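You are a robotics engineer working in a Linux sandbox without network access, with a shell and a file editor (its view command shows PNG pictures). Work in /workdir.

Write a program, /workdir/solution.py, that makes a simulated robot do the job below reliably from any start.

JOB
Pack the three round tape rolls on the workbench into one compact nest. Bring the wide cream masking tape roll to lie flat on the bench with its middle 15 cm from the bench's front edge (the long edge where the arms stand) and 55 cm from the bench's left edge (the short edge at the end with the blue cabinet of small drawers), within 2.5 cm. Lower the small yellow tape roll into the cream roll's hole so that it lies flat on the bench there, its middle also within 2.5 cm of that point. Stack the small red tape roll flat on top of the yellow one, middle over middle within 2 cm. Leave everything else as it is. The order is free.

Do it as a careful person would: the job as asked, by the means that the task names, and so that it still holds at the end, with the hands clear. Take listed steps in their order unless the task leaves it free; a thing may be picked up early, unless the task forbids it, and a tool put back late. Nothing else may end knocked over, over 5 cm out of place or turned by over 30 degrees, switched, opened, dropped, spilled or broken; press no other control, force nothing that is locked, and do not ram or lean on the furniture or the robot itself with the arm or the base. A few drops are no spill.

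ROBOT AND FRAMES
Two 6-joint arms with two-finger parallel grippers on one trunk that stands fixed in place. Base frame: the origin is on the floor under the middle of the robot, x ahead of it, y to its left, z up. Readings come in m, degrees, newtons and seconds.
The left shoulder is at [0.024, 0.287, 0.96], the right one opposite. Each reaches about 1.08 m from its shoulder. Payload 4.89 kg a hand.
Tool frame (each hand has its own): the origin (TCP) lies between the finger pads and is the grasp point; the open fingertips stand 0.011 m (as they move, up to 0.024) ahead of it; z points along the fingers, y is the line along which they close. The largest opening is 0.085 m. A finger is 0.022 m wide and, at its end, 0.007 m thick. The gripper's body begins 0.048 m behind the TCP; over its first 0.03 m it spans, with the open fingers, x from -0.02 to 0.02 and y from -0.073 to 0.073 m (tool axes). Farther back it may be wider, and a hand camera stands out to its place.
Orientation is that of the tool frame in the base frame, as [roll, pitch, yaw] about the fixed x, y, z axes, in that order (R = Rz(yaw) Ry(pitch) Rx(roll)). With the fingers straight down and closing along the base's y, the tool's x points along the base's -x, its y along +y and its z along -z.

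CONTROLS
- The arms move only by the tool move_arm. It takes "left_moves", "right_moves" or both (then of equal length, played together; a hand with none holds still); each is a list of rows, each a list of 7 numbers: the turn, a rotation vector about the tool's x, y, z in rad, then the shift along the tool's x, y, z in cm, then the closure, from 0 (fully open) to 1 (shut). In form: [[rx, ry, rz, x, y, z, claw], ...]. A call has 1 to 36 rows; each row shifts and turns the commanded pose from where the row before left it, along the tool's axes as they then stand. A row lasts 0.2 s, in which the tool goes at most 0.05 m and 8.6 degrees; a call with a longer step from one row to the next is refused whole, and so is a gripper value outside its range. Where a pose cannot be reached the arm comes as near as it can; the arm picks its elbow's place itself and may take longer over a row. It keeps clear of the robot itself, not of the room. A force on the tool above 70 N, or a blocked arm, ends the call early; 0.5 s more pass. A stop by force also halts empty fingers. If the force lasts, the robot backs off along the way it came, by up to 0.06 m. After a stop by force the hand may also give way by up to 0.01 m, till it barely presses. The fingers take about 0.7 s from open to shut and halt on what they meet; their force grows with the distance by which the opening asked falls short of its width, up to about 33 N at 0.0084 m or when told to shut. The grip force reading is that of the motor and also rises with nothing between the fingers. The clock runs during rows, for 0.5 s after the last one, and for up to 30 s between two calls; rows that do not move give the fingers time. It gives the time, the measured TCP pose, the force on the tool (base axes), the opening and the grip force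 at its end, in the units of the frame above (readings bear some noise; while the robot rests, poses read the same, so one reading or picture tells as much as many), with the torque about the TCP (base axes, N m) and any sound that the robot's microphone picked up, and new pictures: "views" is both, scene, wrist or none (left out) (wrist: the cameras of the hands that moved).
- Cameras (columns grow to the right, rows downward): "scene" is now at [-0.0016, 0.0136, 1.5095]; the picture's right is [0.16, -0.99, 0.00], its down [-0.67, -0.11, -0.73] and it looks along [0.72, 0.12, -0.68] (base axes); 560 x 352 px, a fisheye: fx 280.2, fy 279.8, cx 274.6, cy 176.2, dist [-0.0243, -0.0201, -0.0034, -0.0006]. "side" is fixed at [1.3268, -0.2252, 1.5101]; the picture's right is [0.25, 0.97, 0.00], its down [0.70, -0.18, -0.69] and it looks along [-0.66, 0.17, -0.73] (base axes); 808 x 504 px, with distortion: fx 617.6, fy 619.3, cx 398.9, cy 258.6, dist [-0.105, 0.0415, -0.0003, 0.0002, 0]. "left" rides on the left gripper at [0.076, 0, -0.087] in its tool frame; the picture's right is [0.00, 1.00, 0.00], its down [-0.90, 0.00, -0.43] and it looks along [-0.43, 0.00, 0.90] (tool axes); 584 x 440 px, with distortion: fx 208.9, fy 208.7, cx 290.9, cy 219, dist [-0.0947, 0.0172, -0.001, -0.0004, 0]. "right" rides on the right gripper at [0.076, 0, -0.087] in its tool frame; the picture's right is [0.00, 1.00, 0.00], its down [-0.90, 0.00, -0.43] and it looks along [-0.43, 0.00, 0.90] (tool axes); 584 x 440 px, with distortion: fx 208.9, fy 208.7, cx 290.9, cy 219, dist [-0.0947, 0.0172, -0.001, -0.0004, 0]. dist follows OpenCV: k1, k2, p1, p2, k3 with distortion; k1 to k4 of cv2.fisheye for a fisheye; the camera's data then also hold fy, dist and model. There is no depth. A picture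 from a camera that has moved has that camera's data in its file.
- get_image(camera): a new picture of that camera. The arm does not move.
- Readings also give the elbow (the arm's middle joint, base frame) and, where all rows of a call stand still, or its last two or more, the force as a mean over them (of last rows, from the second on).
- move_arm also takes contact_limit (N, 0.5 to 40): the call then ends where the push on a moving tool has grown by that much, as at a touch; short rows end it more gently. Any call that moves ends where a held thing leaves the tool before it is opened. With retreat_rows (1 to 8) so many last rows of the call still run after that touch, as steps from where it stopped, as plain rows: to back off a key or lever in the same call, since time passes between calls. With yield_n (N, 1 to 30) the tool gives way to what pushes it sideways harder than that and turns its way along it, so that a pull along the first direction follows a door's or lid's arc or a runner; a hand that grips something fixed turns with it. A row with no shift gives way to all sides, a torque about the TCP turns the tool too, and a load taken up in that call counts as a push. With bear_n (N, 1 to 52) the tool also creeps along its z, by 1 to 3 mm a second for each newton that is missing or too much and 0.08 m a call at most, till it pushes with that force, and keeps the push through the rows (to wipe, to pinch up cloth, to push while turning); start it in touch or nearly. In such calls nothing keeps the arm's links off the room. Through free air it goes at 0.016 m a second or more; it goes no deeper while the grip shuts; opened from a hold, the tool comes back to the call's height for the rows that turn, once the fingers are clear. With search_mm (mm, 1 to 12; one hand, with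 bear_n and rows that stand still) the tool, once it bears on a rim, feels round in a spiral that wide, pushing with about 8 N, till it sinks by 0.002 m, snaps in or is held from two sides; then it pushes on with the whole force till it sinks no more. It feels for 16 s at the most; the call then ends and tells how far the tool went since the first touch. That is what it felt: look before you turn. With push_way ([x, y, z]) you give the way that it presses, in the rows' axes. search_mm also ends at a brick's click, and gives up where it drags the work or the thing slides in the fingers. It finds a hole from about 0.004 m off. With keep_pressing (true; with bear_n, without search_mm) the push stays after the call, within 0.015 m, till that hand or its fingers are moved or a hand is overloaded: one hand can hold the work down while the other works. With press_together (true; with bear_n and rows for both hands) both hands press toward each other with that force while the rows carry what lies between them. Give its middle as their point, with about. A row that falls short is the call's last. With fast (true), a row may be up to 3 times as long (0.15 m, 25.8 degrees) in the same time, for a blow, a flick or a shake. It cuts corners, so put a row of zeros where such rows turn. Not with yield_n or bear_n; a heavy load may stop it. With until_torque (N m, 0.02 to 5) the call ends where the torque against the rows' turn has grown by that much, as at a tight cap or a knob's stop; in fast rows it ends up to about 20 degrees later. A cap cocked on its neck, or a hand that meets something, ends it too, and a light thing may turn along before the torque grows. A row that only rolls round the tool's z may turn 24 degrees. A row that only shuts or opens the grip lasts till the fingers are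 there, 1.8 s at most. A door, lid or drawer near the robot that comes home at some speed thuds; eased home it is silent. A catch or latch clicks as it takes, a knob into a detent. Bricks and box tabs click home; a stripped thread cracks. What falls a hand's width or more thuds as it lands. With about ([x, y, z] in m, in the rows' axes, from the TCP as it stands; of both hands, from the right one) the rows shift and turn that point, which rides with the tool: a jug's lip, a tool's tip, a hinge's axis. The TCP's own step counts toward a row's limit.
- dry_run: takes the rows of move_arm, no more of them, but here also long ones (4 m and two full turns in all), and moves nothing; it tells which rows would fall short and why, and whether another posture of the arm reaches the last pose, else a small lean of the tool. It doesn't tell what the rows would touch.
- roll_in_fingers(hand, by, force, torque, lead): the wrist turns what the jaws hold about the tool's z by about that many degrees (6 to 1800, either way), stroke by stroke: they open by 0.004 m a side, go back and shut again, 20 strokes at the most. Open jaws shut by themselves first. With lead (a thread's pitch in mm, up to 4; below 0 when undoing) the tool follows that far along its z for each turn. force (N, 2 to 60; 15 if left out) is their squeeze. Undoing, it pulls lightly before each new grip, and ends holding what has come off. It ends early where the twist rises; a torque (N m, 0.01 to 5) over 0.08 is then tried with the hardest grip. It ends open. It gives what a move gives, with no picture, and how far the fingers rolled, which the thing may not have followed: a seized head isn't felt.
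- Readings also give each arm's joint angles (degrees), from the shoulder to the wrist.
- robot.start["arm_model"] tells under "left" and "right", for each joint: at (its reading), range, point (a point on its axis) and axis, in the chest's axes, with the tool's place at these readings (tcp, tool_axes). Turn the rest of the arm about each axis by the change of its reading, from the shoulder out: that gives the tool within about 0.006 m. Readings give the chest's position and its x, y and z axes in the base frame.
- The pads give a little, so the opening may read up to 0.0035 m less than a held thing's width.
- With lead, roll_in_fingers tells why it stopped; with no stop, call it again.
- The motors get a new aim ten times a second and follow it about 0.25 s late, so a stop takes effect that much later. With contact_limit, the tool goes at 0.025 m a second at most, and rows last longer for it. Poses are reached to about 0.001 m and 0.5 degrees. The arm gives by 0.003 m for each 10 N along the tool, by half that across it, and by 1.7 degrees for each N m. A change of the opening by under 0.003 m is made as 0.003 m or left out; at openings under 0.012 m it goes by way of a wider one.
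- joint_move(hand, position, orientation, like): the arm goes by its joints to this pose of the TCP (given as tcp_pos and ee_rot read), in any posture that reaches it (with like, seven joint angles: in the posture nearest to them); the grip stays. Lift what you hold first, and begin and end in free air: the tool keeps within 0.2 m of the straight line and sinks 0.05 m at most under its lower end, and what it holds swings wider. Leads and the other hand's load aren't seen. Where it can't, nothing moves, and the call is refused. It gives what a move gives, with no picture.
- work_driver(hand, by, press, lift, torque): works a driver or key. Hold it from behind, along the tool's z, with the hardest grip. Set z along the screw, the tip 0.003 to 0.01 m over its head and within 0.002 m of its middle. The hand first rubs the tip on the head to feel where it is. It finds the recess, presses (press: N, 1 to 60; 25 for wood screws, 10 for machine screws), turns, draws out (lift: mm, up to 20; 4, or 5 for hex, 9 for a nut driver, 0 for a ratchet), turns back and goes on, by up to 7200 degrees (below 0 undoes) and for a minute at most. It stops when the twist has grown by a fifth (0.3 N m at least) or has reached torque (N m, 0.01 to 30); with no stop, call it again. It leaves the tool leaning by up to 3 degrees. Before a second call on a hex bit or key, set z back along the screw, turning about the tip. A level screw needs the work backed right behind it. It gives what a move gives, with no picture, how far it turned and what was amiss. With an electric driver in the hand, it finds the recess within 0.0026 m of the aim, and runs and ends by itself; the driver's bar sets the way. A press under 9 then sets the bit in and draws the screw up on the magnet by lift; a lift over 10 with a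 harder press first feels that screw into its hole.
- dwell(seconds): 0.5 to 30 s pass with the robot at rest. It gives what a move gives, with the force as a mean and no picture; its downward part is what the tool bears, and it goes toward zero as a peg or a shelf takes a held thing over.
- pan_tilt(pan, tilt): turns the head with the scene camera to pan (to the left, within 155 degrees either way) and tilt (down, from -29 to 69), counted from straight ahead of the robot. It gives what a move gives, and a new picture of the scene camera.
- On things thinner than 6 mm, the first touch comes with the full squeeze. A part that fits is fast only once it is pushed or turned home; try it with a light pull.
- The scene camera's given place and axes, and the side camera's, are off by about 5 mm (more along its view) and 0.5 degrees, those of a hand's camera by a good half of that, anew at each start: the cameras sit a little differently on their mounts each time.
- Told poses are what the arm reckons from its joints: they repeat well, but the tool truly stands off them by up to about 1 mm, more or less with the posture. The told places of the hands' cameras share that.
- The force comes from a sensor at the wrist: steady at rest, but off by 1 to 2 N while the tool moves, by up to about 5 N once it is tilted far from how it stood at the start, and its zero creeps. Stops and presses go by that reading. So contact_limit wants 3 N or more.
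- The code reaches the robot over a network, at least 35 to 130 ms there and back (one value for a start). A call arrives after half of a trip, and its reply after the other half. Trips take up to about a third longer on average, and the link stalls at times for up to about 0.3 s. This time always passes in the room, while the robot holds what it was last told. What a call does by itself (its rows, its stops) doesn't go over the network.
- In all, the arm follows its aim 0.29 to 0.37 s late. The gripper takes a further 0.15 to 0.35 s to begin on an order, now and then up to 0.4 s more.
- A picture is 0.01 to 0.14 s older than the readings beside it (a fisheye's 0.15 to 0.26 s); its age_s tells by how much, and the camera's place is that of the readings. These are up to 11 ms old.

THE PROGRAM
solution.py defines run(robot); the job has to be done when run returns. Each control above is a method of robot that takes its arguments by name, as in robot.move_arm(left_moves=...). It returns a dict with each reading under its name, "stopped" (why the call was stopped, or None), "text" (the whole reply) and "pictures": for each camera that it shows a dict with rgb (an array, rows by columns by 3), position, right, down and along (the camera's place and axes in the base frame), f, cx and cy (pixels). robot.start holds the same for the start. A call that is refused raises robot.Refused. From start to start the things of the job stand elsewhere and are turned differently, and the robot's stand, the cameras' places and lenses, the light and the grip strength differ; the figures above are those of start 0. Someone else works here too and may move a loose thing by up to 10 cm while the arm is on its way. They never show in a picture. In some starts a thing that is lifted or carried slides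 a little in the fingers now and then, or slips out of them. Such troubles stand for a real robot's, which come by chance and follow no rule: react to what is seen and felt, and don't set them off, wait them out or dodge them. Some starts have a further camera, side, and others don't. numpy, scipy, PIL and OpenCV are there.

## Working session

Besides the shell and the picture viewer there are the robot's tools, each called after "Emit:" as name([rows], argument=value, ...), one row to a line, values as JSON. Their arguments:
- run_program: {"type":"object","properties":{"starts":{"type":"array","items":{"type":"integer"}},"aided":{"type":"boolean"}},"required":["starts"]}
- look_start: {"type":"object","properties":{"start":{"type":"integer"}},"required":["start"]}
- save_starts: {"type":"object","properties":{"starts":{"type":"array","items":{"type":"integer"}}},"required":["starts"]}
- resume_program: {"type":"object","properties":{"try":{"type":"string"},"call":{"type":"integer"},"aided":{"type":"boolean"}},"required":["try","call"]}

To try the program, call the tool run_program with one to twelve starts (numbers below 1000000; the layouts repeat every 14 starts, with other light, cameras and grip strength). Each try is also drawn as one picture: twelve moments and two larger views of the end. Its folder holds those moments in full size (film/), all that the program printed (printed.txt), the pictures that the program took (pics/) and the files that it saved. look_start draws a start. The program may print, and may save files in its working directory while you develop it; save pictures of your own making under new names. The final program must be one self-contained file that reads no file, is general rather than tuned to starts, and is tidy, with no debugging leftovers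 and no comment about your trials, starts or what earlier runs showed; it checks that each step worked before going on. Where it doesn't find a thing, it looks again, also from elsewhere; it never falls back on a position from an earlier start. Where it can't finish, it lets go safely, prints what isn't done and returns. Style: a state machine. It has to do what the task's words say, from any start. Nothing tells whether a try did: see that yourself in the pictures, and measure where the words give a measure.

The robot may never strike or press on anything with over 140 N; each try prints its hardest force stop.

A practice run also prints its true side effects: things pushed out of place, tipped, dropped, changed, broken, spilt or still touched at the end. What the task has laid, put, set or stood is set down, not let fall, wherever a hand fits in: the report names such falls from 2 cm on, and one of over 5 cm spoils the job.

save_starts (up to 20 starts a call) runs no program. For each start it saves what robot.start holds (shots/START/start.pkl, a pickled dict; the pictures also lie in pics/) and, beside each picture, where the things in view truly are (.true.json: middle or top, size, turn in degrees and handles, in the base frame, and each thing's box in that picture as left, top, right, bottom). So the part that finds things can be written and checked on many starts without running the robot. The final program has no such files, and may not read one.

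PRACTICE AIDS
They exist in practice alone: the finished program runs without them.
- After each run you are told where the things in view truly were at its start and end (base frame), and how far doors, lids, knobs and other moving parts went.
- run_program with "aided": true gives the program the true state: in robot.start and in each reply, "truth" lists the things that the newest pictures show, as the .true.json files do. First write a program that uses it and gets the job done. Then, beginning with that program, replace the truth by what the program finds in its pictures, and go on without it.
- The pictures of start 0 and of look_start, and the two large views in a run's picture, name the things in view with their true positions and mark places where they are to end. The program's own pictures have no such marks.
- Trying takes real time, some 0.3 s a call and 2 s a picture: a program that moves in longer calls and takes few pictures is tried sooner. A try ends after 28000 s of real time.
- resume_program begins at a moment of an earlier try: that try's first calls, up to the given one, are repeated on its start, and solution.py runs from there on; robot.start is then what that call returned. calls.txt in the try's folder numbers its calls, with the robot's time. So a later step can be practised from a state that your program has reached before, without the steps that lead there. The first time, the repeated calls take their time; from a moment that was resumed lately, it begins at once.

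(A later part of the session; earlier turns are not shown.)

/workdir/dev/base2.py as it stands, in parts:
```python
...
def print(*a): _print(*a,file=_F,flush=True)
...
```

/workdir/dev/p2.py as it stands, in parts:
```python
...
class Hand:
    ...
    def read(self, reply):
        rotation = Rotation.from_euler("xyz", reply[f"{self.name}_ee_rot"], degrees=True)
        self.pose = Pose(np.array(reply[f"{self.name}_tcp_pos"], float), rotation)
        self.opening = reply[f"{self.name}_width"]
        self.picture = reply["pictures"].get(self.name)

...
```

```bash
cd /workdir && cat dev/p1.py dev/p2.py > solution.py && cp solution.py dev/final_v3.py && python3 -c "import ast,sys; ast.parse(open('solution.py').read()); print('ok')" && python3 -c "import solution; print('import ok')" && awk 'length>100' solution.py | wc -l && (python3 -m pyflakes solution.py 2>&1 | head) ; diff dev/final_v2.py solution.py; cat dev/brief.py
```

```text
ok
import ok
0
python3.13: No module named pyflakes
271,272c271,274
< class Edge:
<     """A straight edge of the bench: the points p with p @ inward == offset."""
---
> class Corner:
>     """The bench's front left corner as seen from the eye: a point on each edge, and the way in."""
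>     eye: np.ndarray
>     on_edges: np.ndarray
274d275
<     offset: float
276,281c277,281
<     def inside(self, points):
<         return points @ self.inward - self.offset
< 
< 
< def measured_from(front, left, from_front, from_left):
<     return front.inward * (front.offset + from_front) + left.inward * (left.offset + from_left)
---
>     def place(self, from_front, from_left, bench_height):
>         """The place at these distances from the edges, for a bench of this height."""
>         rays = self.on_edges - self.eye
>         on_edges = self.eye + rays * (bench_height - self.eye[2]) / rays[:, 2:]
>         return (np.sum(on_edges * self.inward, axis=1) + [from_front, from_left]) @ self.inward
531,532c531,532
< def find_bench_edges(view, bench_height):
<     """The bench's front edge and left edge in the picture; None for one that is not in view."""
---
> def find_corner(view, bench_height):
>     """The corner between the bench's front and left edges, or None if one is not in view."""
540c540
<         return None, None
---
>         return None
546,550c546,549
<     line = straight_part(grid[nearest][open_view[nearest]], heading(np.arange(-25, 25, 0.5)), cell)
<     if line is None:
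<         return None, None
<     inward = unit(np.array([1, -np.polyfit(line[:, 1], line[:, 0], 1)[0], 0]))
<     front = Edge(inward, np.median(line @ inward) - cell / 2)
---
>     front = straight_part(grid[nearest][open_view[nearest]], heading(np.arange(-25, 25, 0.5)), cell)
>     if front is None:
>         return None
>     backward = unit(np.array([1, -np.polyfit(front[:, 1], front[:, 0], 1)[0], 0]))
555,559c554,560
<     rightward = np.cross(inward, UP)
<     line = straight_part(border[front.inside(border) < 0.25], [rightward], cell)
<     if line is None:
<         return front, None
<     return front, Edge(rightward, np.median(line @ rightward) - cell / 2)
---
>     rightward = np.cross(backward, UP)
>     left = straight_part(border[(border - front[0]) @ backward < 0.25], [rightward], cell)
>     if left is None:
>         return None
>     inward = np.array([backward, rightward])
>     on_edges = np.array([front.mean(axis=0), left.mean(axis=0)]) - inward * cell / 2
>     return Corner(view.camera.position, on_edges, inward)
572c573
<         self.goal = None
---
>         self.corner = None
576a578,581
>     @property
>     def goal(self):
>         return self.corner.place(FROM_FRONT_EDGE, FROM_LEFT_EDGE, self.height)
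> 
633c638
<             CREAM: (cream and self.goal is not None and cream.lies_at(self.height)
---
>             CREAM: (cream and self.corner and cream.lies_at(self.height)
921,922c926,927
<                 front, left = find_bench_edges(view, self.scene.height)
<                 if left is None:
---
>                 corner = find_corner(view, self.scene.height)
>                 if corner is None:
924,925c929,930
<                 goals.append(measured_from(front, left, FROM_FRONT_EDGE, FROM_LEFT_EDGE))
<                 outlook = measured_from(front, left, 0.12, 0.2)     # with the camera over the edge
---
>                 goals.append(corner.place(FROM_FRONT_EDGE, FROM_LEFT_EDGE, self.scene.height))
>                 outlook = corner.place(0.12, 0.2, self.scene.height)    # camera over the front edge
927c932
<                 self.scene.goal = goals[1]
---
>                 self.scene.corner = corner
1098c1103
<         return State.SURVEY if self.scene.goal is None else State.PLAN
---
>         return State.PLAN if self.scene.corner else State.SURVEY
import sys,re,glob
for pat in sys.argv[1:]:
  for d in sorted(glob.glob('/workdir/runs/'+pat)):
    print('==',d.split('/')[-1])
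    for l in open(d+'/log.txt'):
        l=l.rstrip()
        if l.startswith('   look'):
            bad=[m.group(0) for m in re.finditer(r'(\w[H*]) err\(([^)]*)\) tilt (\d+)/(\d+)',l) if max(abs(float(x)) for x in m.group(2).split())>(3 if m.group(1)[1]=='H' else 5) or abs(int(m.group(3))-int(m.group(4)))>4]
            if bad: print('    ',l.split('|')[0].strip(),bad)
        elif re.search(r'survey|plan ->|search|after_|give_up|height|approach -> PLAN|grip -> (INSPECT|RELEASE)|lower -> CARRY',l): print(re.sub(r' cpu.*','',l))
        elif 'lower ->' in l and abs(float(l.split('bottom')[1].split()[0])%19-9.5)<6.5: print(l)
```

Emit:
run_program(starts=[114,115,116,117,118,119,120], aided=false)

```text
start 114: the program ran to its end; ended at 195 s after 115 calls; force stops 0; side effects: none; picture: runs/018_start114/film.png
truly, at the start (base frame, m): masking tape middle [0.806, 0.009, 0.792], turned 88.0 degrees; workbench front strip top [0.755, -0.1, 0.78], turned -90.0 degrees; insulating tape middle [0.825, -0.127, 0.789], turned -99.0 degrees; insulating tape middle [0.838, -0.317, 0.789], turned 107.0 degrees
truly, at the end (base frame, m): masking tape middle [0.782, 0.2, 0.792], turned 91.0 degrees; workbench front strip top [0.755, -0.1, 0.78], turned -90.0 degrees; insulating tape middle [0.778, 0.193, 0.789], turned -98.0 degrees; insulating tape middle [0.78, 0.196, 0.808], turned 107.0 degrees; tester spring contact middle [0.926, 0.215, 0.79], slid to -0.0 (shut 0.0, open 0.002); tester key middle [0.945, 0.166, 0.807], slid to -0.0 (shut 0.0, open 0.002); solder wire dispenser middle [0.926, 0.344, 0.788], turned -87.0 degrees; parts tester middle [0.964, 0.19, 0.793], turned -90.0 degrees; brown power board middle [0.941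, -0.035, 0.792], turned to -0.0 degrees (shut -12.0, open 35.0); brown headphone board middle [0.97, 0.002, 0.786], turned to 0.0 degrees (shut -30.0, open 30.0); four-wire ribbon middle [0.958, -0.029, 0.788], turned to 0.0 degrees (shut -35.0, open 5.0); solder chamber middle [1.061, 0.289, 0.801], turned 90.0 degrees; tweezers leg middle [0.913, 0.542, 0.783], turned to -0.0 degrees (shut 0.0, open 4.0); tweezers middle [0.918, 0.531, 0.783], turned -86.0 degrees
truly, parts that move: tweezers leg turns from 0 (shut) to 4 (open) degrees: -0 at the start, -0 to -0 on the way, -0 at the end; brown power board turns from -12 (shut) to 35 (open) degrees: -0 at the start, -0 to -0 on the way, -0 at the end; four-wire ribbon turns from -35 (shut) to 5 (open) degrees: 0 at the start, 0 to 0 on the way, 0 at the end; brown headphone board turns from -30 (shut) to 30 (open) degrees: 0 at the start, 0 to 0 on the way, 0 at the end; volume wheel turns from 0 (shut) to 240 (open) degrees: -0 at the start, -0 to -0 on the way, -0 at the end; screwdriver bit turns from 0 (shut) to 360 (open) degrees: -0 at the start, -0 to -0 on the way, 0 at the end; nippers handle turns from 0 (shut) to 21 (open) degrees: -0 at the start, -0 to -0 on the way, -0 at the end; vice jaw slides from 0 (shut) to 8 (open) mm: -0 at the start, -0 to -0 on the way, -0 at the end
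The cream roll: it is not seen where it was.
Done: the three rolls are nested at the goal.

start 115: the program ran to its end; ended at 236 s after 143 calls; force stops 0; side effects: none; picture: runs/018_start115/film.png
truly, at the start (base frame, m): masking tape middle [0.858, 0.05, 0.792], turned -90.0 degrees; workbench front strip top [0.805, -0.05, 0.78], turned -90.0 degrees; insulating tape middle [0.839, -0.068, 0.789], turned -43.0 degrees; insulating tape middle [0.869, -0.262, 0.789], turned -1.0 degrees
truly, at the end (base frame, m): masking tape middle [0.832, 0.253, 0.792], turned -90.0 degrees; workbench front strip top [0.805, -0.05, 0.78], turned -90.0 degrees; insulating tape middle [0.828, 0.247, 0.789], turned -44.0 degrees; insulating tape middle [0.83, 0.251, 0.808], turned 3.0 degrees; tester spring contact middle [0.976, 0.265, 0.79], slid to -0.0 (shut 0.0, open 0.002); tester key middle [0.995, 0.216, 0.807], slid to -0.0 (shut 0.0, open 0.002); solder wire dispenser middle [0.976, 0.394, 0.788], turned -87.0 degrees; parts tester middle [1.014, 0.24, 0.793], turned -90.0 degrees; brown power board middle [0.991, 0.015, 0.792], turned to -0.0 degrees (shut -12.0, open 35.0); brown headphone board middle [1.02, 0.052, 0.786], turned to 0.0 degrees (shut -30.0, open 30.0); four-wire ribbon middle [1.008, 0.021, 0.788], turned to 0.0 degrees (shut -35.0, open 5.0); solder chamber middle [1.111, 0.339, 0.801], turned 90.0 degrees; tweezers leg middle [0.963, 0.592, 0.783], turned to -0.0 degrees (shut 0.0, open 4.0)
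truly, parts that move: tweezers leg turns from 0 (shut) to 4 (open) degrees: -0 at the start, -0 to -0 on the way, -0 at the end; brown power board turns from -12 (shut) to 35 (open) degrees: -0 at the start, -0 to -0 on the way, -0 at the end; four-wire ribbon turns from -35 (shut) to 5 (open) degrees: 0 at the start, 0 to 0 on the way, 0 at the end; brown headphone board turns from -30 (shut) to 30 (open) degrees: 0 at the start, 0 to 0 on the way, 0 at the end; nippers handle turns from 0 (shut) to 21 (open) degrees: -0 at the start, -0 to -0 on the way, -0 at the end; screwdriver bit turns from 0 (shut) to 360 (open) degrees: -0 at the start, -0 to -0 on the way, -0 at the end; volume wheel turns from 0 (shut) to 240 (open) degrees: -0 at the start, -0 to -0 on the way, -0 at the end; tester key slides from 0 (shut) to 2 (open) mm: -0 at the start, -0 to -0 on the way, -0 at the end
The red roll: it slipped out of the fingers.
The red roll: it slipped out of the fingers.
Done: the three rolls are nested at the goal.

start 116: the program ran to its end; ended at 186 s after 108 calls; force stops 0; side effects: none; picture: runs/018_start116/film.png
truly, at the start (base frame, m): masking tape middle [0.871, 0.029, 0.792], turned 27.0 degrees; workbench front strip top [0.805, -0.05, 0.78], turned -90.0 degrees; insulating tape middle [0.866, -0.122, 0.789], turned 142.0 degrees; insulating tape middle [0.89, -0.318, 0.789], turned 3.0 degrees
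truly, at the end (base frame, m): masking tape middle [0.832, 0.253, 0.792], turned 25.0 degrees; workbench front strip top [0.805, -0.05, 0.78], turned -90.0 degrees; insulating tape middle [0.827, 0.246, 0.789], turned 139.0 degrees; insulating tape middle [0.829, 0.25, 0.808], turned 4.0 degrees; tester key middle [0.995, 0.216, 0.807], slid to -0.0 (shut 0.0, open 0.002); solder wire dispenser middle [0.976, 0.394, 0.788], turned -87.0 degrees; parts tester middle [1.014, 0.24, 0.793], turned -90.0 degrees; old 100 F capacitor c10 middle [0.994, 0.047, 0.785], turned -71.0 degrees; old 100 F capacitor c11 middle [0.996, 0.04, 0.785], turned -71.0 degrees; brown power board middle [0.991, 0.015, 0.792], turned to -0.0 degrees (shut -12.0, open 35.0); brown headphone board middle [1.02, 0.052, 0.786], turned to 0.0 degrees (shut -30.0, open 30.0); four-wire ribbon middle [1.008, 0.021, 0.788], turned to 0.0 degrees (shut -35.0, open 5.0); solder chamber middle [1.111, 0.339, 0.801], turned 90.0 degrees
truly, parts that move: tweezers leg turns from 0 (shut) to 4 (open) degrees: -0 at the start, -0 to -0 on the way, -0 at the end; brown power board turns from -12 (shut) to 35 (open) degrees: -0 at the start, -0 to -0 on the way, -0 at the end; four-wire ribbon turns from -35 (shut) to 5 (open) degrees: 0 at the start, 0 to 0 on the way, 0 at the end; brown headphone board turns from -30 (shut) to 30 (open) degrees: 0 at the start, 0 to 0 on the way, 0 at the end; tester key slides from 0 (shut) to 2 (open) mm: -0 at the start, -0 to -0 on the way, -0 at the end; desoldering gun switch turns from -12 (shut) to 12 (open) degrees: -12 at the start, -12 to -12 on the way, -12 at the end; vice jaw slides from 0 (shut) to 8 (open) mm: -0 at the start, -0 to -0 on the way, -0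 at the end; volume wheel turns from 0 (shut) to 240 (open) degrees: -0 at the start, -0 to -0 on the way, -0 at the end
Done: the three rolls are nested at the goal.

start 117: the program ran to its end; ended at 230 s after 149 calls; force stops 0; side effects: none; picture: runs/018_start117/film.png
truly, at the start (base frame, m): masking tape middle [0.864, 0.065, 0.792], turned -7.0 degrees; workbench front strip top [0.805, -0.05, 0.78], turned -90.0 degrees; insulating tape middle [0.896, -0.069, 0.789], turned -151.0 degrees; insulating tape middle [0.855, -0.262, 0.789], turned -42.0 degrees
truly, at the end (base frame, m): masking tape middle [0.834, 0.251, 0.792], turned -7.0 degrees; workbench front strip top [0.805, -0.05, 0.78], turned -90.0 degrees; insulating tape middle [0.83, 0.245, 0.789], turned -151.0 degrees; insulating tape middle [0.833, 0.248, 0.808], turned -45.0 degrees; tester spring contact middle [0.976, 0.265, 0.79], slid to -0.0 (shut 0.0, open 0.002); tester key middle [0.995, 0.216, 0.807], slid to -0.0 (shut 0.0, open 0.002); solder wire dispenser middle [0.976, 0.394, 0.788], turned -87.0 degrees; parts tester middle [1.014, 0.24, 0.793], turned -90.0 degrees; old 100 F capacitor c10 middle [0.994, 0.047, 0.785], turned -71.0 degrees; old 100 F capacitor c11 middle [0.996, 0.04, 0.785], turned -71.0 degrees; brown power board middle [0.991, 0.015, 0.792], turned to -0.0 degrees (shut -12.0, open 35.0); brown headphone board middle [1.02, 0.052, 0.786], turned to 0.0 degrees (shut -30.0, open 30.0); four-wire ribbon middle [1.008, 0.021, 0.788], turned to 0.0 degrees (shut -35.0, open 5.0); solder chamber middle [1.111, 0.339, 0.801], turned 90.0 degrees; tweezers leg middle [0.963, 0.592, 0.783], turned to -0.0 degrees (shut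 0.0, open 4.0)
truly, parts that move: tweezers leg turns from 0 (shut) to 4 (open) degrees: -0 at the start, -0 to -0 on the way, -0 at the end; brown power board turns from -12 (shut) to 35 (open) degrees: -0 at the start, -0 to -0 on the way, -0 at the end; screwdriver loosen key slides from 0 (shut) to 1 (open) mm: -0 at the start, -0 to -0 on the way, -0 at the end; screwdriver tighten key slides from 0 (shut) to 1 (open) mm: -0 at the start, -0 to -0 on the way, -0 at the end; four-wire ribbon turns from -35 (shut) to 5 (open) degrees: 0 at the start, 0 to 0 on the way, 0 at the end; tester key slides from 0 (shut) to 2 (open) mm: -0 at the start, -0 to -0 on the way, -0 at the end; desoldering gun switch turns from -12 (shut) to 12 (open) degrees: -12 at the start, -12 to -12 on the way, -12 at the end; vice jaw slides from 0 (shut) to 8 (open) mm: -0 at the start, -0 to -0 on the way, -0 at the end
The red roll: it slipped out of the fingers.
The red roll: it slipped out of the fingers.
Done: the three rolls are nested at the goal.

start 118: the program ran to its end; ended at 181 s after 108 calls; force stops 0; side effects: none; picture: runs/018_start118/film.png
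truly, at the start (base frame, m): masking tape middle [0.89, 0.0, 0.792], turned -90.0 degrees; workbench front strip top [0.805, -0.1, 0.78], turned -90.0 degrees; insulating tape middle [0.888, -0.126, 0.789], turned 107.0 degrees; insulating tape middle [0.863, -0.313, 0.789], turned -124.0 degrees; tester spring contact middle [0.976, 0.215, 0.79], slid to -0.0 (shut 0.0, open 0.002)
truly, at the end (base frame, m): masking tape middle [0.832, 0.199, 0.792], turned -88.0 degrees; workbench front strip top [0.805, -0.1, 0.78], turned -90.0 degrees; insulating tape middle [0.829, 0.193, 0.789], turned 106.0 degrees; insulating tape middle [0.83, 0.195, 0.808], turned -124.0 degrees; tester spring contact middle [0.976, 0.215, 0.79], slid to -0.0 (shut 0.0, open 0.002); tester key middle [0.995, 0.166, 0.807], slid to -0.0 (shut 0.0, open 0.002); solder wire dispenser middle [0.976, 0.344, 0.788], turned -87.0 degrees; parts tester middle [1.014, 0.19, 0.793], turned -90.0 degrees; old 100 F capacitor c10 middle [0.994, -0.003, 0.785], turned -71.0 degrees; old 100 F capacitor c11 middle [0.996, -0.01, 0.785], turned -71.0 degrees; brown power board middle [0.991, -0.035, 0.792], turned to -0.0 degrees (shut -12.0, open 35.0); brown headphone board middle [1.02, 0.002, 0.786], turned to 0.0 degrees (shut -30.0, open 30.0); four-wire ribbon middle [1.008, -0.029, 0.788], turned to 0.0 degrees (shut -35.0, open 5.0); solder chamber middle [1.111, 0.289, 0.801], turned 90.0 degrees; tweezers leg middle [0.963, 0.542, 0.783], turned to -0.0 degrees (shut 0.0, open 4.0); tweezers middle [0.968, 0.531, 0.783], turned -86.0 degrees
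truly, parts that move: tester spring contact slides from 0 (shut) to 2 (open) mm: -0 at the start, -0 to -0 on the way, -0 at the end; tweezers leg turns from 0 (shut) to 4 (open) degrees: -0 at the start, -0 to -0 on the way, -0 at the end; brown power board turns from -12 (shut) to 35 (open) degrees: -0 at the start, -0 to -0 on the way, -0 at the end; four-wire ribbon turns from -35 (shut) to 5 (open) degrees: 0 at the start, 0 to 0 on the way, 0 at the end; brown headphone board turns from -30 (shut) to 30 (open) degrees: 0 at the start, 0 to 0 on the way, 0 at the end; volume wheel turns from 0 (shut) to 240 (open) degrees: -0 at the start, -0 to -0 on the way, -0 at the end; vice jaw slides from 0 (shut) to 8 (open) mm: -0 at the start, -0 to -0 on the way, -0 at the end; desoldering gun switch turns from -12 (shut) to 12 (open) degrees: -12 at the start, -12 to -12 on the way, -12 at the end
Done: the three rolls are nested at the goal.

start 119: the program ran to its end; ended at 206 s after 122 calls; force stops 0; side effects: none; picture: runs/018_start119/film.png
truly, at the start (base frame, m): masking tape middle [0.827, 0.03, 0.792], turned 97.0 degrees; workbench front strip top [0.805, -0.05, 0.78], turned -90.0 degrees; insulating tape middle [0.849, -0.109, 0.789], turned -169.0 degrees; insulating tape middle [0.85, -0.239, 0.789], turned 133.0 degrees
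truly, at the end (base frame, m): masking tape middle [0.829, 0.25, 0.792], turned 97.0 degrees; workbench front strip top [0.805, -0.05, 0.78], turned -90.0 degrees; insulating tape middle [0.825, 0.243, 0.789], turned -168.0 degrees; insulating tape middle [0.826, 0.246, 0.808], turned 126.0 degrees; tester spring contact middle [0.976, 0.265, 0.79], slid to -0.0 (shut 0.0, open 0.002); tester key middle [0.995, 0.216, 0.807], slid to -0.0 (shut 0.0, open 0.002); solder wire dispenser middle [0.976, 0.394, 0.788], turned -87.0 degrees; parts tester middle [1.014, 0.24, 0.793], turned -90.0 degrees; old 100 F capacitor c10 middle [0.994, 0.047, 0.786], turned -71.0 degrees; old 100 F capacitor c11 middle [0.997, 0.04, 0.786], turned -71.0 degrees; brown power board middle [0.991, 0.015, 0.792], turned to -0.0 degrees (shut -12.0, open 35.0); brown headphone board middle [1.02, 0.052, 0.786], turned to 0.0 degrees (shut -30.0, open 30.0); four-wire ribbon middle [1.008, 0.021, 0.788], turned to 0.0 degrees (shut -35.0, open 5.0); solder chamber middle [1.111, 0.339, 0.801], turned 90.0 degrees
truly, parts that move: tweezers leg turns from 0 (shut) to 4 (open) degrees: -0 at the start, -0 to -0 on the way, -0 at the end; brown power board turns from -12 (shut) to 35 (open) degrees: -0 at the start, -0 to -0 on the way, -0 at the end; screwdriver tighten key slides from 0 (shut) to 1 (open) mm: -0 at the start, -0 to -0 on the way, -0 at the end; four-wire ribbon turns from -35 (shut) to 5 (open) degrees: 0 at the start, 0 to 0 on the way, 0 at the end; brown headphone board turns from -30 (shut) to 30 (open) degrees: 0 at the start, 0 to 0 on the way, 0 at the end; desoldering gun switch turns from -12 (shut) to 12 (open) degrees: -12 at the start, -12 to -12 on the way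, -12 at the end; tester key slides from 0 (shut) to 2 (open) mm: -0 at the start, -0 to -0 on the way, -0 at the end; vice jaw slides from 0 (shut) to 8 (open) mm: -0 at the start, -0 to -0 on the way, -0 at the end
The red roll: it slipped out of the fingers.
Done: the three rolls are nested at the goal.

start 120: the program ran to its end; ended at 176 s after 106 calls; force stops 0; side effects: none; picture: runs/018_start120/film.png
truly, at the start (base frame, m): masking tape middle [0.863, -0.015, 0.792], turned 59.0 degrees; workbench front strip top [0.805, -0.1, 0.78], turned -90.0 degrees; insulating tape middle [0.873, -0.168, 0.789], turned 51.0 degrees; insulating tape middle [0.848, -0.281, 0.789], turned -56.0 degrees; tester key middle [0.995, 0.166, 0.807], slid to -0.0 (shut 0.0, open 0.002)
truly, at the end (base frame, m): masking tape middle [0.83, 0.198, 0.792], turned 61.0 degrees; workbench front strip top [0.805, -0.1, 0.78], turned -90.0 degrees; insulating tape middle [0.826, 0.191, 0.789], turned 49.0 degrees; insulating tape middle [0.827, 0.194, 0.808], turned -56.0 degrees; tester spring contact middle [0.976, 0.215, 0.79], slid to -0.0 (shut 0.0, open 0.002); tester key middle [0.995, 0.166, 0.807], slid to -0.0 (shut 0.0, open 0.002); solder wire dispenser middle [0.976, 0.344, 0.788], turned -87.0 degrees; parts tester middle [1.014, 0.19, 0.793], turned -90.0 degrees; brown power board middle [0.991, -0.035, 0.792], turned to -0.0 degrees (shut -12.0, open 35.0); brown headphone board middle [1.02, 0.002, 0.786], turned to 0.0 degrees (shut -30.0, open 30.0); four-wire ribbon middle [1.008, -0.029, 0.788], turned to 0.0 degrees (shut -35.0, open 5.0); solder chamber middle [1.111, 0.289, 0.801], turned 90.0 degrees; tweezers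 leg middle [0.963, 0.542, 0.783], turned to -0.0 degrees (shut 0.0, open 4.0); tweezers middle [0.968, 0.531, 0.783], turned -86.0 degrees
truly, parts that move: tester key slides from 0 (shut) to 2 (open) mm: -0 at the start, -0 to -0 on the way, -0 at the end; tweezers leg turns from 0 (shut) to 4 (open) degrees: -0 at the start, -0 to -0 on the way, -0 at the end; brown power board turns from -12 (shut) to 35 (open) degrees: -0 at the start, -0 to -0 on the way, -0 at the end; four-wire ribbon turns from -35 (shut) to 5 (open) degrees: 0 at the start, 0 to 0 on the way, 0 at the end; brown headphone board turns from -30 (shut) to 30 (open) degrees: 0 at the start, 0 to 0 on the way, 0 at the end; volume wheel turns from 0 (shut) to 240 (open) degrees: -0 at the start, -0 to -0 on the way, -0 at the end; screwdriver bit turns from 0 (shut) to 360 (open) degrees: -0 at the start, -0 to -0 on the way, 0 at the end; nippers handle turns from 0 (shut) to 21 (open) degrees: -0 at the start, -0 to -0 on the way, -0 at the end
Done: the three rolls are nested at the goal.
```

Emit:
run_program(starts=[121,122,123,124,125,126,127], aided=false)

```text
start 121: the program ran to its end; ended at 182 s after 110 calls; force stops 0; side effects: none; picture: runs/019_start121/film.png
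truly, at the start (base frame, m): masking tape middle [0.81, 0.028, 0.792], turned -128.0 degrees; workbench front strip top [0.755, -0.05, 0.78], turned -90.0 degrees; insulating tape middle [0.803, -0.135, 0.789], turned 36.0 degrees; insulating tape middle [0.809, -0.311, 0.789], turned -141.0 degrees; tester key middle [0.945, 0.216, 0.807], slid to -0.0 (shut 0.0, open 0.002); soldering iron middle [0.969, -0.15, 0.797], turned -89.0 degrees; parts tester middle [0.964, 0.24, 0.793], turned -90.0 degrees; solder wire dispenser middle [0.926, 0.394, 0.788], turned -87.0 degrees
truly, at the end (base frame, m): masking tape middle [0.779, 0.251, 0.792], turned -131.0 degrees; workbench front strip top [0.755, -0.05, 0.78], turned -90.0 degrees; insulating tape middle [0.776, 0.245, 0.789], turned 39.0 degrees; insulating tape middle [0.776, 0.248, 0.808], turned -137.0 degrees; tester spring contact middle [0.926, 0.265, 0.79], slid to -0.0 (shut 0.0, open 0.002); tester key middle [0.945, 0.216, 0.807], slid to -0.0 (shut 0.0, open 0.002); solder wire dispenser middle [0.926, 0.394, 0.788], turned -87.0 degrees; parts tester middle [0.964, 0.24, 0.793], turned -90.0 degrees; brown power board middle [0.941, 0.015, 0.792], turned to -0.0 degrees (shut -12.0, open 35.0); brown headphone board middle [0.97, 0.052, 0.786], turned to 0.0 degrees (shut -30.0, open 30.0); four-wire ribbon middle [0.958, 0.021, 0.788], turned to 0.0 degrees (shut -35.0, open 5.0); solder chamber middle [1.061, 0.339, 0.801], turned 90.0 degrees; handheld battery drawer middle [0.99, -0.532, 0.788], slid to 0.0001 (shut 0.0, open 0.058)
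truly, parts that move: tester key slides from 0 (shut) to 2 (open) mm: -0 at the start, -0 to -0 on the way, -0 at the end; tweezers leg turns from 0 (shut) to 4 (open) degrees: -0 at the start, -0 to -0 on the way, -0 at the end; brown power board turns from -12 (shut) to 35 (open) degrees: -0 at the start, -0 to -0 on the way, -0 at the end; four-wire ribbon turns from -35 (shut) to 5 (open) degrees: 0 at the start, 0 to 0 on the way, 0 at the end; brown headphone board turns from -30 (shut) to 30 (open) degrees: 0 at the start, 0 to 0 on the way, 0 at the end; nippers handle turns from 0 (shut) to 21 (open) degrees: -0 at the start, -0 to -0 on the way, -0 at the end; volume wheel turns from 0 (shut) to 240 (open) degrees: -0 at the start, -0 to -0 on the way, -0 at the end; handheld battery drawer slides from 0 (shut) to 58 (open) mm: 0.1 at the start, 0.1 to 0.1 on the way, 0.1 at the end
Done: the three rolls are nested at the goal.

start 122: the program ran to its end; ended at 184 s after 106 calls; force stops 0; side effects: none; picture: runs/019_start122/film.png
truly, at the start (base frame, m): masking tape middle [0.815, 0.05, 0.792], turned -90.0 degrees; workbench front strip top [0.755, -0.05, 0.78], turned -90.0 degrees; insulating tape middle [0.842, -0.093, 0.789], turned 0.0 degrees; insulating tape middle [0.834, -0.241, 0.789], turned -102.0 degrees
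truly, at the end (base frame, m): masking tape middle [0.785, 0.252, 0.792], turned -90.0 degrees; workbench front strip top [0.755, -0.05, 0.78], turned -90.0 degrees; insulating tape middle [0.781, 0.245, 0.789], turned 0.0 degrees; insulating tape middle [0.783, 0.249, 0.808], turned -102.0 degrees; tester key middle [0.945, 0.216, 0.807], slid to -0.0 (shut 0.0, open 0.002); solder wire dispenser middle [0.926, 0.394, 0.788], turned -87.0 degrees; parts tester middle [0.964, 0.24, 0.793], turned -90.0 degrees; old 100 F capacitor c10 middle [0.944, 0.047, 0.785], turned -71.0 degrees; old 100 F capacitor c11 middle [0.946, 0.04, 0.785], turned -71.0 degrees; brown power board middle [0.941, 0.015, 0.792], turned to -0.0 degrees (shut -12.0, open 35.0); brown headphone board middle [0.97, 0.052, 0.786], turned to 0.0 degrees (shut -30.0, open 30.0); four-wire ribbon middle [0.958, 0.021, 0.788], turned to 0.0 degrees (shut -35.0, open 5.0); solder chamber middle [1.061, 0.339, 0.801], turned 90.0 degrees; tweezers leg middle [0.913, 0.592, 0.783], turned to -0.0 degrees (shut 0.0, open 4.0)
truly, parts that move: tweezers leg turns from 0 (shut) to 4 (open) degrees: -0 at the start, -0 to -0 on the way, -0 at the end; brown power board turns from -12 (shut) to 35 (open) degrees: -0 at the start, -0 to -0 on the way, -0 at the end; four-wire ribbon turns from -35 (shut) to 5 (open) degrees: 0 at the start, 0 to 0 on the way, 0 at the end; brown headphone board turns from -30 (shut) to 30 (open) degrees: 0 at the start, 0 to 0 on the way, 0 at the end; nippers handle turns from 0 (shut) to 21 (open) degrees: -0 at the start, -0 to -0 on the way, -0 at the end; screwdriver bit turns from 0 (shut) to 360 (open) degrees: -0 at the start, -0 to -0 on the way, 0 at the end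; vice jaw slides from 0 (shut) to 8 (open) mm: -0 at the start, -0 to -0 on the way, -0 at the end; desoldering gun switch turns from -12 (shut) to 12 (open) degrees: -12 at the start, -12 to -12 on the way, -12 at the end
Done: the three rolls are nested at the goal.

start 123: the program ran to its end; ended at 165 s after 104 calls; force stops 0; side effects: none; picture: runs/019_start123/film.png
truly, at the start (base frame, m): masking tape middle [0.815, 0.054, 0.792], turned -33.0 degrees; workbench front strip top [0.805, -0.05, 0.78], turned -90.0 degrees; insulating tape middle [0.796, -0.096, 0.789], turned 49.0 degrees; insulating tape middle [0.82, -0.296, 0.789], turned -108.0 degrees
truly, at the end (base frame, m): masking tape middle [0.833, 0.249, 0.792], turned -33.0 degrees; workbench front strip top [0.805, -0.05, 0.78], turned -90.0 degrees; insulating tape middle [0.829, 0.242, 0.789], turned 58.0 degrees; insulating tape middle [0.831, 0.244, 0.808], turned -106.0 degrees; tester spring contact middle [0.976, 0.265, 0.79], slid to -0.0 (shut 0.0, open 0.002); tester key middle [0.995, 0.216, 0.807], slid to -0.0 (shut 0.0, open 0.002); solder wire dispenser middle [0.976, 0.394, 0.788], turned -87.0 degrees; parts tester middle [1.014, 0.24, 0.793], turned -90.0 degrees; old 100 F capacitor c10 middle [0.994, 0.047, 0.786], turned -71.0 degrees; old 100 F capacitor c11 middle [0.997, 0.04, 0.786], turned -71.0 degrees; brown power board middle [0.991, 0.015, 0.792], turned to -0.0 degrees (shut -12.0, open 35.0); brown headphone board middle [1.02, 0.052, 0.786], turned to 0.0 degrees (shut -30.0, open 30.0); four-wire ribbon middle [1.008, 0.021, 0.788], turned to 0.0 degrees (shut -35.0, open 5.0); solder chamber middle [1.111, 0.339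, 0.801], turned 90.0 degrees
truly, parts that move: tweezers leg turns from 0 (shut) to 4 (open) degrees: -0 at the start, -0 to -0 on the way, -0 at the end; brown power board turns from -12 (shut) to 35 (open) degrees: -0 at the start, -0 to -0 on the way, -0 at the end; four-wire ribbon turns from -35 (shut) to 5 (open) degrees: 0 at the start, 0 to 0 on the way, 0 at the end; brown headphone board turns from -30 (shut) to 30 (open) degrees: 0 at the start, 0 to 0 on the way, 0 at the end; nippers handle turns from 0 (shut) to 21 (open) degrees: -0 at the start, -0 to -0 on the way, -0 at the end; volume wheel turns from 0 (shut) to 240 (open) degrees: -0 at the start, -0 to -0 on the way, -0 at the end; tester spring contact slides from 0 (shut) to 2 (open) mm: -0 at the start, -0 to -0 on the way, -0 at the end; tester key slides from 0 (shut) to 2 (open) mm: -0 at the start, -0 to -0 on the way, -0 at the end
The yellow roll: it slipped out of the fingers.
Done: the three rolls are nested at the goal.

start 124: the program ran to its end; ended at 185 s after 108 calls; force stops 0; side effects: none; picture: runs/019_start124/film.png
truly, at the start (base frame, m): masking tape middle [0.87, 0.07, 0.792], turned 32.0 degrees; workbench front strip top [0.805, -0.05, 0.78], turned -90.0 degrees; insulating tape middle [0.91, -0.098, 0.789], turned 40.0 degrees; insulating tape middle [0.895, -0.245, 0.789], turned -24.0 degrees; soldering iron middle [1.019, -0.15, 0.797], turned -89.0 degrees
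truly, at the end (base frame, m): masking tape middle [0.833, 0.252, 0.792], turned 31.0 degrees; workbench front strip top [0.805, -0.05, 0.78], turned -90.0 degrees; insulating tape middle [0.829, 0.245, 0.789], turned 42.0 degrees; insulating tape middle [0.831, 0.248, 0.808], turned -24.0 degrees; tester spring contact middle [0.976, 0.265, 0.79], slid to -0.0 (shut 0.0, open 0.002); tester key middle [0.995, 0.216, 0.807], slid to -0.0 (shut 0.0, open 0.002); solder wire dispenser middle [0.976, 0.394, 0.788], turned -87.0 degrees; parts tester middle [1.014, 0.24, 0.793], turned -90.0 degrees; brown power board middle [0.991, 0.015, 0.792], turned to -0.0 degrees (shut -12.0, open 35.0); brown headphone board middle [1.02, 0.052, 0.786], turned to 0.0 degrees (shut -30.0, open 30.0); four-wire ribbon middle [1.008, 0.021, 0.788], turned to 0.0 degrees (shut -35.0, open 5.0); solder chamber middle [1.111, 0.339, 0.801], turned 90.0 degrees; tweezers leg middle [0.963, 0.592, 0.783], turned to -0.0 degrees (shut 0.0, open 4.0)
truly, parts that move: tweezers leg turns from 0 (shut) to 4 (open) degrees: -0 at the start, -0 to -0 on the way, -0 at the end; brown power board turns from -12 (shut) to 35 (open) degrees: -0 at the start, -0 to -0 on the way, -0 at the end; four-wire ribbon turns from -35 (shut) to 5 (open) degrees: 0 at the start, 0 to 0 on the way, 0 at the end; brown headphone board turns from -30 (shut) to 30 (open) degrees: 0 at the start, 0 to 0 on the way, 0 at the end; nippers handle turns from 0 (shut) to 21 (open) degrees: -0 at the start, -0 to -0 on the way, -0 at the end; screwdriver bit turns from 0 (shut) to 360 (open) degrees: -0 at the start, -0 to -0 on the way, 0 at the end; volume wheel turns from 0 (shut) to 240 (open) degrees: -0 at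 the start, -0 to -0 on the way, 0 at the end; tester key slides from 0 (shut) to 2 (open) mm: -0 at the start, -0 to -0 on the way, -0 at the end
Done: the three rolls are nested at the goal.

start 125: the program ran to its end; ended at 228 s after 136 calls; force stops 0; side effects: none; picture: runs/019_start125/film.png
truly, at the start (base frame, m): masking tape middle [0.806, 0.026, 0.792], turned 66.0 degrees; workbench front strip top [0.805, -0.05, 0.78], turned -90.0 degrees; insulating tape middle [0.83, -0.135, 0.789], turned -66.0 degrees; insulating tape middle [0.85, -0.303, 0.789], turned 131.0 degrees; iron temperature key middle [1.02, -0.223, 0.812], slid to -0.0 (shut 0.0, open 0.001); soldering iron middle [1.019, -0.15, 0.797], turned -89.0 degrees; case screw middle [0.986, -0.46, 0.782], turned 180.0 degrees; electric screwdriver middle [1.052, -0.175, 0.79], turned -135.0 degrees
truly, at the end (base frame, m): masking tape middle [0.831, 0.25, 0.792], turned 73.0 degrees; workbench front strip top [0.805, -0.05, 0.78], turned -90.0 degrees; insulating tape middle [0.827, 0.244, 0.789], turned -71.0 degrees; insulating tape middle [0.828, 0.247, 0.808], turned 143.0 degrees; tester spring contact middle [0.976, 0.265, 0.79], slid to -0.0 (shut 0.0, open 0.002); tester key middle [0.995, 0.216, 0.807], slid to -0.0 (shut 0.0, open 0.002); solder wire dispenser middle [0.976, 0.394, 0.788], turned -87.0 degrees; parts tester middle [1.014, 0.24, 0.793], turned -90.0 degrees; old 100 F capacitor c10 middle [0.994, 0.047, 0.786], turned -71.0 degrees; old 100 F capacitor c11 middle [0.997, 0.04, 0.786], turned -71.0 degrees; brown power board middle [0.991, 0.015, 0.792], turned to -0.0 degrees (shut -12.0, open 35.0); brown headphone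 board middle [1.02, 0.052, 0.786], turned to 0.0 degrees (shut -30.0, open 30.0); four-wire ribbon middle [1.008, 0.021, 0.788], turned to 0.0 degrees (shut -35.0, open 5.0); solder chamber middle [1.111, 0.339, 0.801], turned 90.0 degrees; case screw middle [0.986, -0.46, 0.782], turned 180.0 degrees
truly, parts that move: iron temperature key slides from 0 (shut) to 1 (open) mm: -0 at the start, -0 to -0 on the way, -0 at the end; brown power board turns from -12 (shut) to 35 (open) degrees: -0 at the start, -0 to -0 on the way, -0 at the end; four-wire ribbon turns from -35 (shut) to 5 (open) degrees: 0 at the start, 0 to 0 on the way, 0 at the end; brown headphone board turns from -30 (shut) to 30 (open) degrees: 0 at the start, 0 to 0 on the way, 0 at the end; nippers handle turns from 0 (shut) to 21 (open) degrees: -0 at the start, -0 to -0 on the way, -0 at the end; tweezers leg turns from 0 (shut) to 4 (open) degrees: -0 at the start, -0 to -0 on the way, -0 at the end; tester key slides from 0 (shut) to 2 (open) mm: -0 at the start, -0 to -0 on the way, -0 at the end; vice jaw slides from 0 (shut) to 8 (open) mm: -0 at the start, -0 to -0 on the way, -0 at the end
The red roll: it slipped out of the fingers.
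The red roll: it slipped out of the fingers.
Done: the three rolls are nested at the goal.

start 126: the program ran to its end; ended at 203 s after 122 calls; force stops 0; side effects: none; picture: runs/019_start126/film.png
truly, at the start (base frame, m): masking tape middle [0.882, -0.026, 0.792], turned 61.0 degrees; workbench front strip top [0.855, -0.1, 0.78], turned -90.0 degrees; insulating tape middle [0.876, -0.17, 0.789], turned 173.0 degrees; insulating tape middle [0.862, -0.303, 0.789], turned -136.0 degrees
truly, at the end (base frame, m): masking tape middle [0.881, 0.203, 0.792], turned 55.0 degrees; workbench front strip top [0.855, -0.1, 0.78], turned -90.0 degrees; insulating tape middle [0.878, 0.197, 0.789], turned 170.0 degrees; insulating tape middle [0.881, 0.199, 0.808], turned -154.0 degrees; tester key middle [1.045, 0.166, 0.807], slid to -0.0 (shut 0.0, open 0.002); solder wire dispenser middle [1.026, 0.344, 0.788], turned -87.0 degrees; parts tester middle [1.064, 0.19, 0.793], turned -90.0 degrees; old 100 F capacitor c10 middle [1.044, -0.003, 0.786], turned -71.0 degrees; old 100 F capacitor c11 middle [1.047, -0.01, 0.786], turned -71.0 degrees; brown power board middle [1.041, -0.035, 0.792], turned to -0.0 degrees (shut -12.0, open 35.0); brown headphone board middle [1.07, 0.002, 0.786], turned to 0.0 degrees (shut -30.0, open 30.0); four-wire ribbon middle [1.058, -0.029, 0.788], turned to 0.0 degrees (shut -35.0, open 5.0); solder chamber middle [1.161, 0.289, 0.801], turned 90.0 degrees; tweezers leg middle [1.013, 0.542, 0.783], turned to -0.0 degrees (shut 0.0, open 4.0); tweezers middle [1.018, 0.531, 0.783], turned -86.0 degrees
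truly, parts that move: brown power board turns from -12 (shut) to 35 (open) degrees: -0 at the start, -0 to -0 on the way, -0 at the end; four-wire ribbon turns from -35 (shut) to 5 (open) degrees: 0 at the start, 0 to 0 on the way, 0 at the end; brown headphone board turns from -30 (shut) to 30 (open) degrees: 0 at the start, 0 to 0 on the way, 0 at the end; nippers handle turns from 0 (shut) to 21 (open) degrees: -0 at the start, -0 to -0 on the way, -0 at the end; volume wheel turns from 0 (shut) to 240 (open) degrees: -0 at the start, -0 to -0 on the way, -0 at the end; tweezers leg turns from 0 (shut) to 4 (open) degrees: -0 at the start, -0 to -0 on the way, -0 at the end; vice jaw slides from 0 (shut) to 8 (open) mm: -0 at the start, -0 to -0 on the way, -0 at the end; tester key slides from 0 (shut) to 2 (open) mm: -0 at the start, -0 to -0 on the way, -0 at the end
The red roll: it slipped out of the fingers.
Done: the three rolls are nested at the goal.

start 127: the program ran to its end; ended at 180 s after 106 calls; force stops 0; side effects: none; picture: runs/019_start127/film.png
truly, at the start (base frame, m): masking tape middle [0.864, 0.033, 0.792], turned 4.0 degrees; workbench front strip top [0.855, -0.05, 0.78], turned -90.0 degrees; insulating tape middle [0.86, -0.088, 0.789], turned 108.0 degrees; insulating tape middle [0.876, -0.229, 0.789], turned -126.0 degrees
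truly, at the end (base frame, m): masking tape middle [0.882, 0.251, 0.792], turned 12.0 degrees; workbench front strip top [0.855, -0.05, 0.78], turned -90.0 degrees; insulating tape middle [0.877, 0.245, 0.789], turned 106.0 degrees; insulating tape middle [0.88, 0.248, 0.808], turned -131.0 degrees; tester spring contact middle [1.026, 0.265, 0.79], slid to -0.0 (shut 0.0, open 0.002); tester key middle [1.045, 0.216, 0.807], slid to -0.0 (shut 0.0, open 0.002); solder wire dispenser middle [1.026, 0.394, 0.788], turned -87.0 degrees; parts tester middle [1.064, 0.24, 0.793], turned -90.0 degrees; brown power board middle [1.041, 0.015, 0.792], turned to -0.0 degrees (shut -12.0, open 35.0); brown headphone board middle [1.07, 0.052, 0.786], turned to 0.0 degrees (shut -30.0, open 30.0); four-wire ribbon middle [1.058, 0.021, 0.788], turned to 0.0 degrees (shut -35.0, open 5.0); solder chamber middle [1.161, 0.339, 0.801], turned 90.0 degrees
truly, parts that move: brown power board turns from -12 (shut) to 35 (open) degrees: -0 at the start, -0 to -0 on the way, -0 at the end; four-wire ribbon turns from -35 (shut) to 5 (open) degrees: 0 at the start, 0 to 0 on the way, 0 at the end; brown headphone board turns from -30 (shut) to 30 (open) degrees: 0 at the start, 0 to 0 on the way, 0 at the end; nippers handle turns from 0 (shut) to 21 (open) degrees: -0 at the start, -0 to -0 on the way, -0 at the end; volume wheel turns from 0 (shut) to 240 (open) degrees: -0 at the start, -0 to -0 on the way, -0 at the end; tweezers leg turns from 0 (shut) to 4 (open) degrees: -0 at the start, -0 to -0 on the way, -0 at the end; tester spring contact slides from 0 (shut) to 2 (open) mm: -0 at the start, -0 to -0 on the way, -0 at the end; vice jaw slides from 0 (shut) to 8 (open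) mm: -0 at the start, -0 to -0 on the way, -0 at the end
Done: the three rolls are nested at the goal.
```

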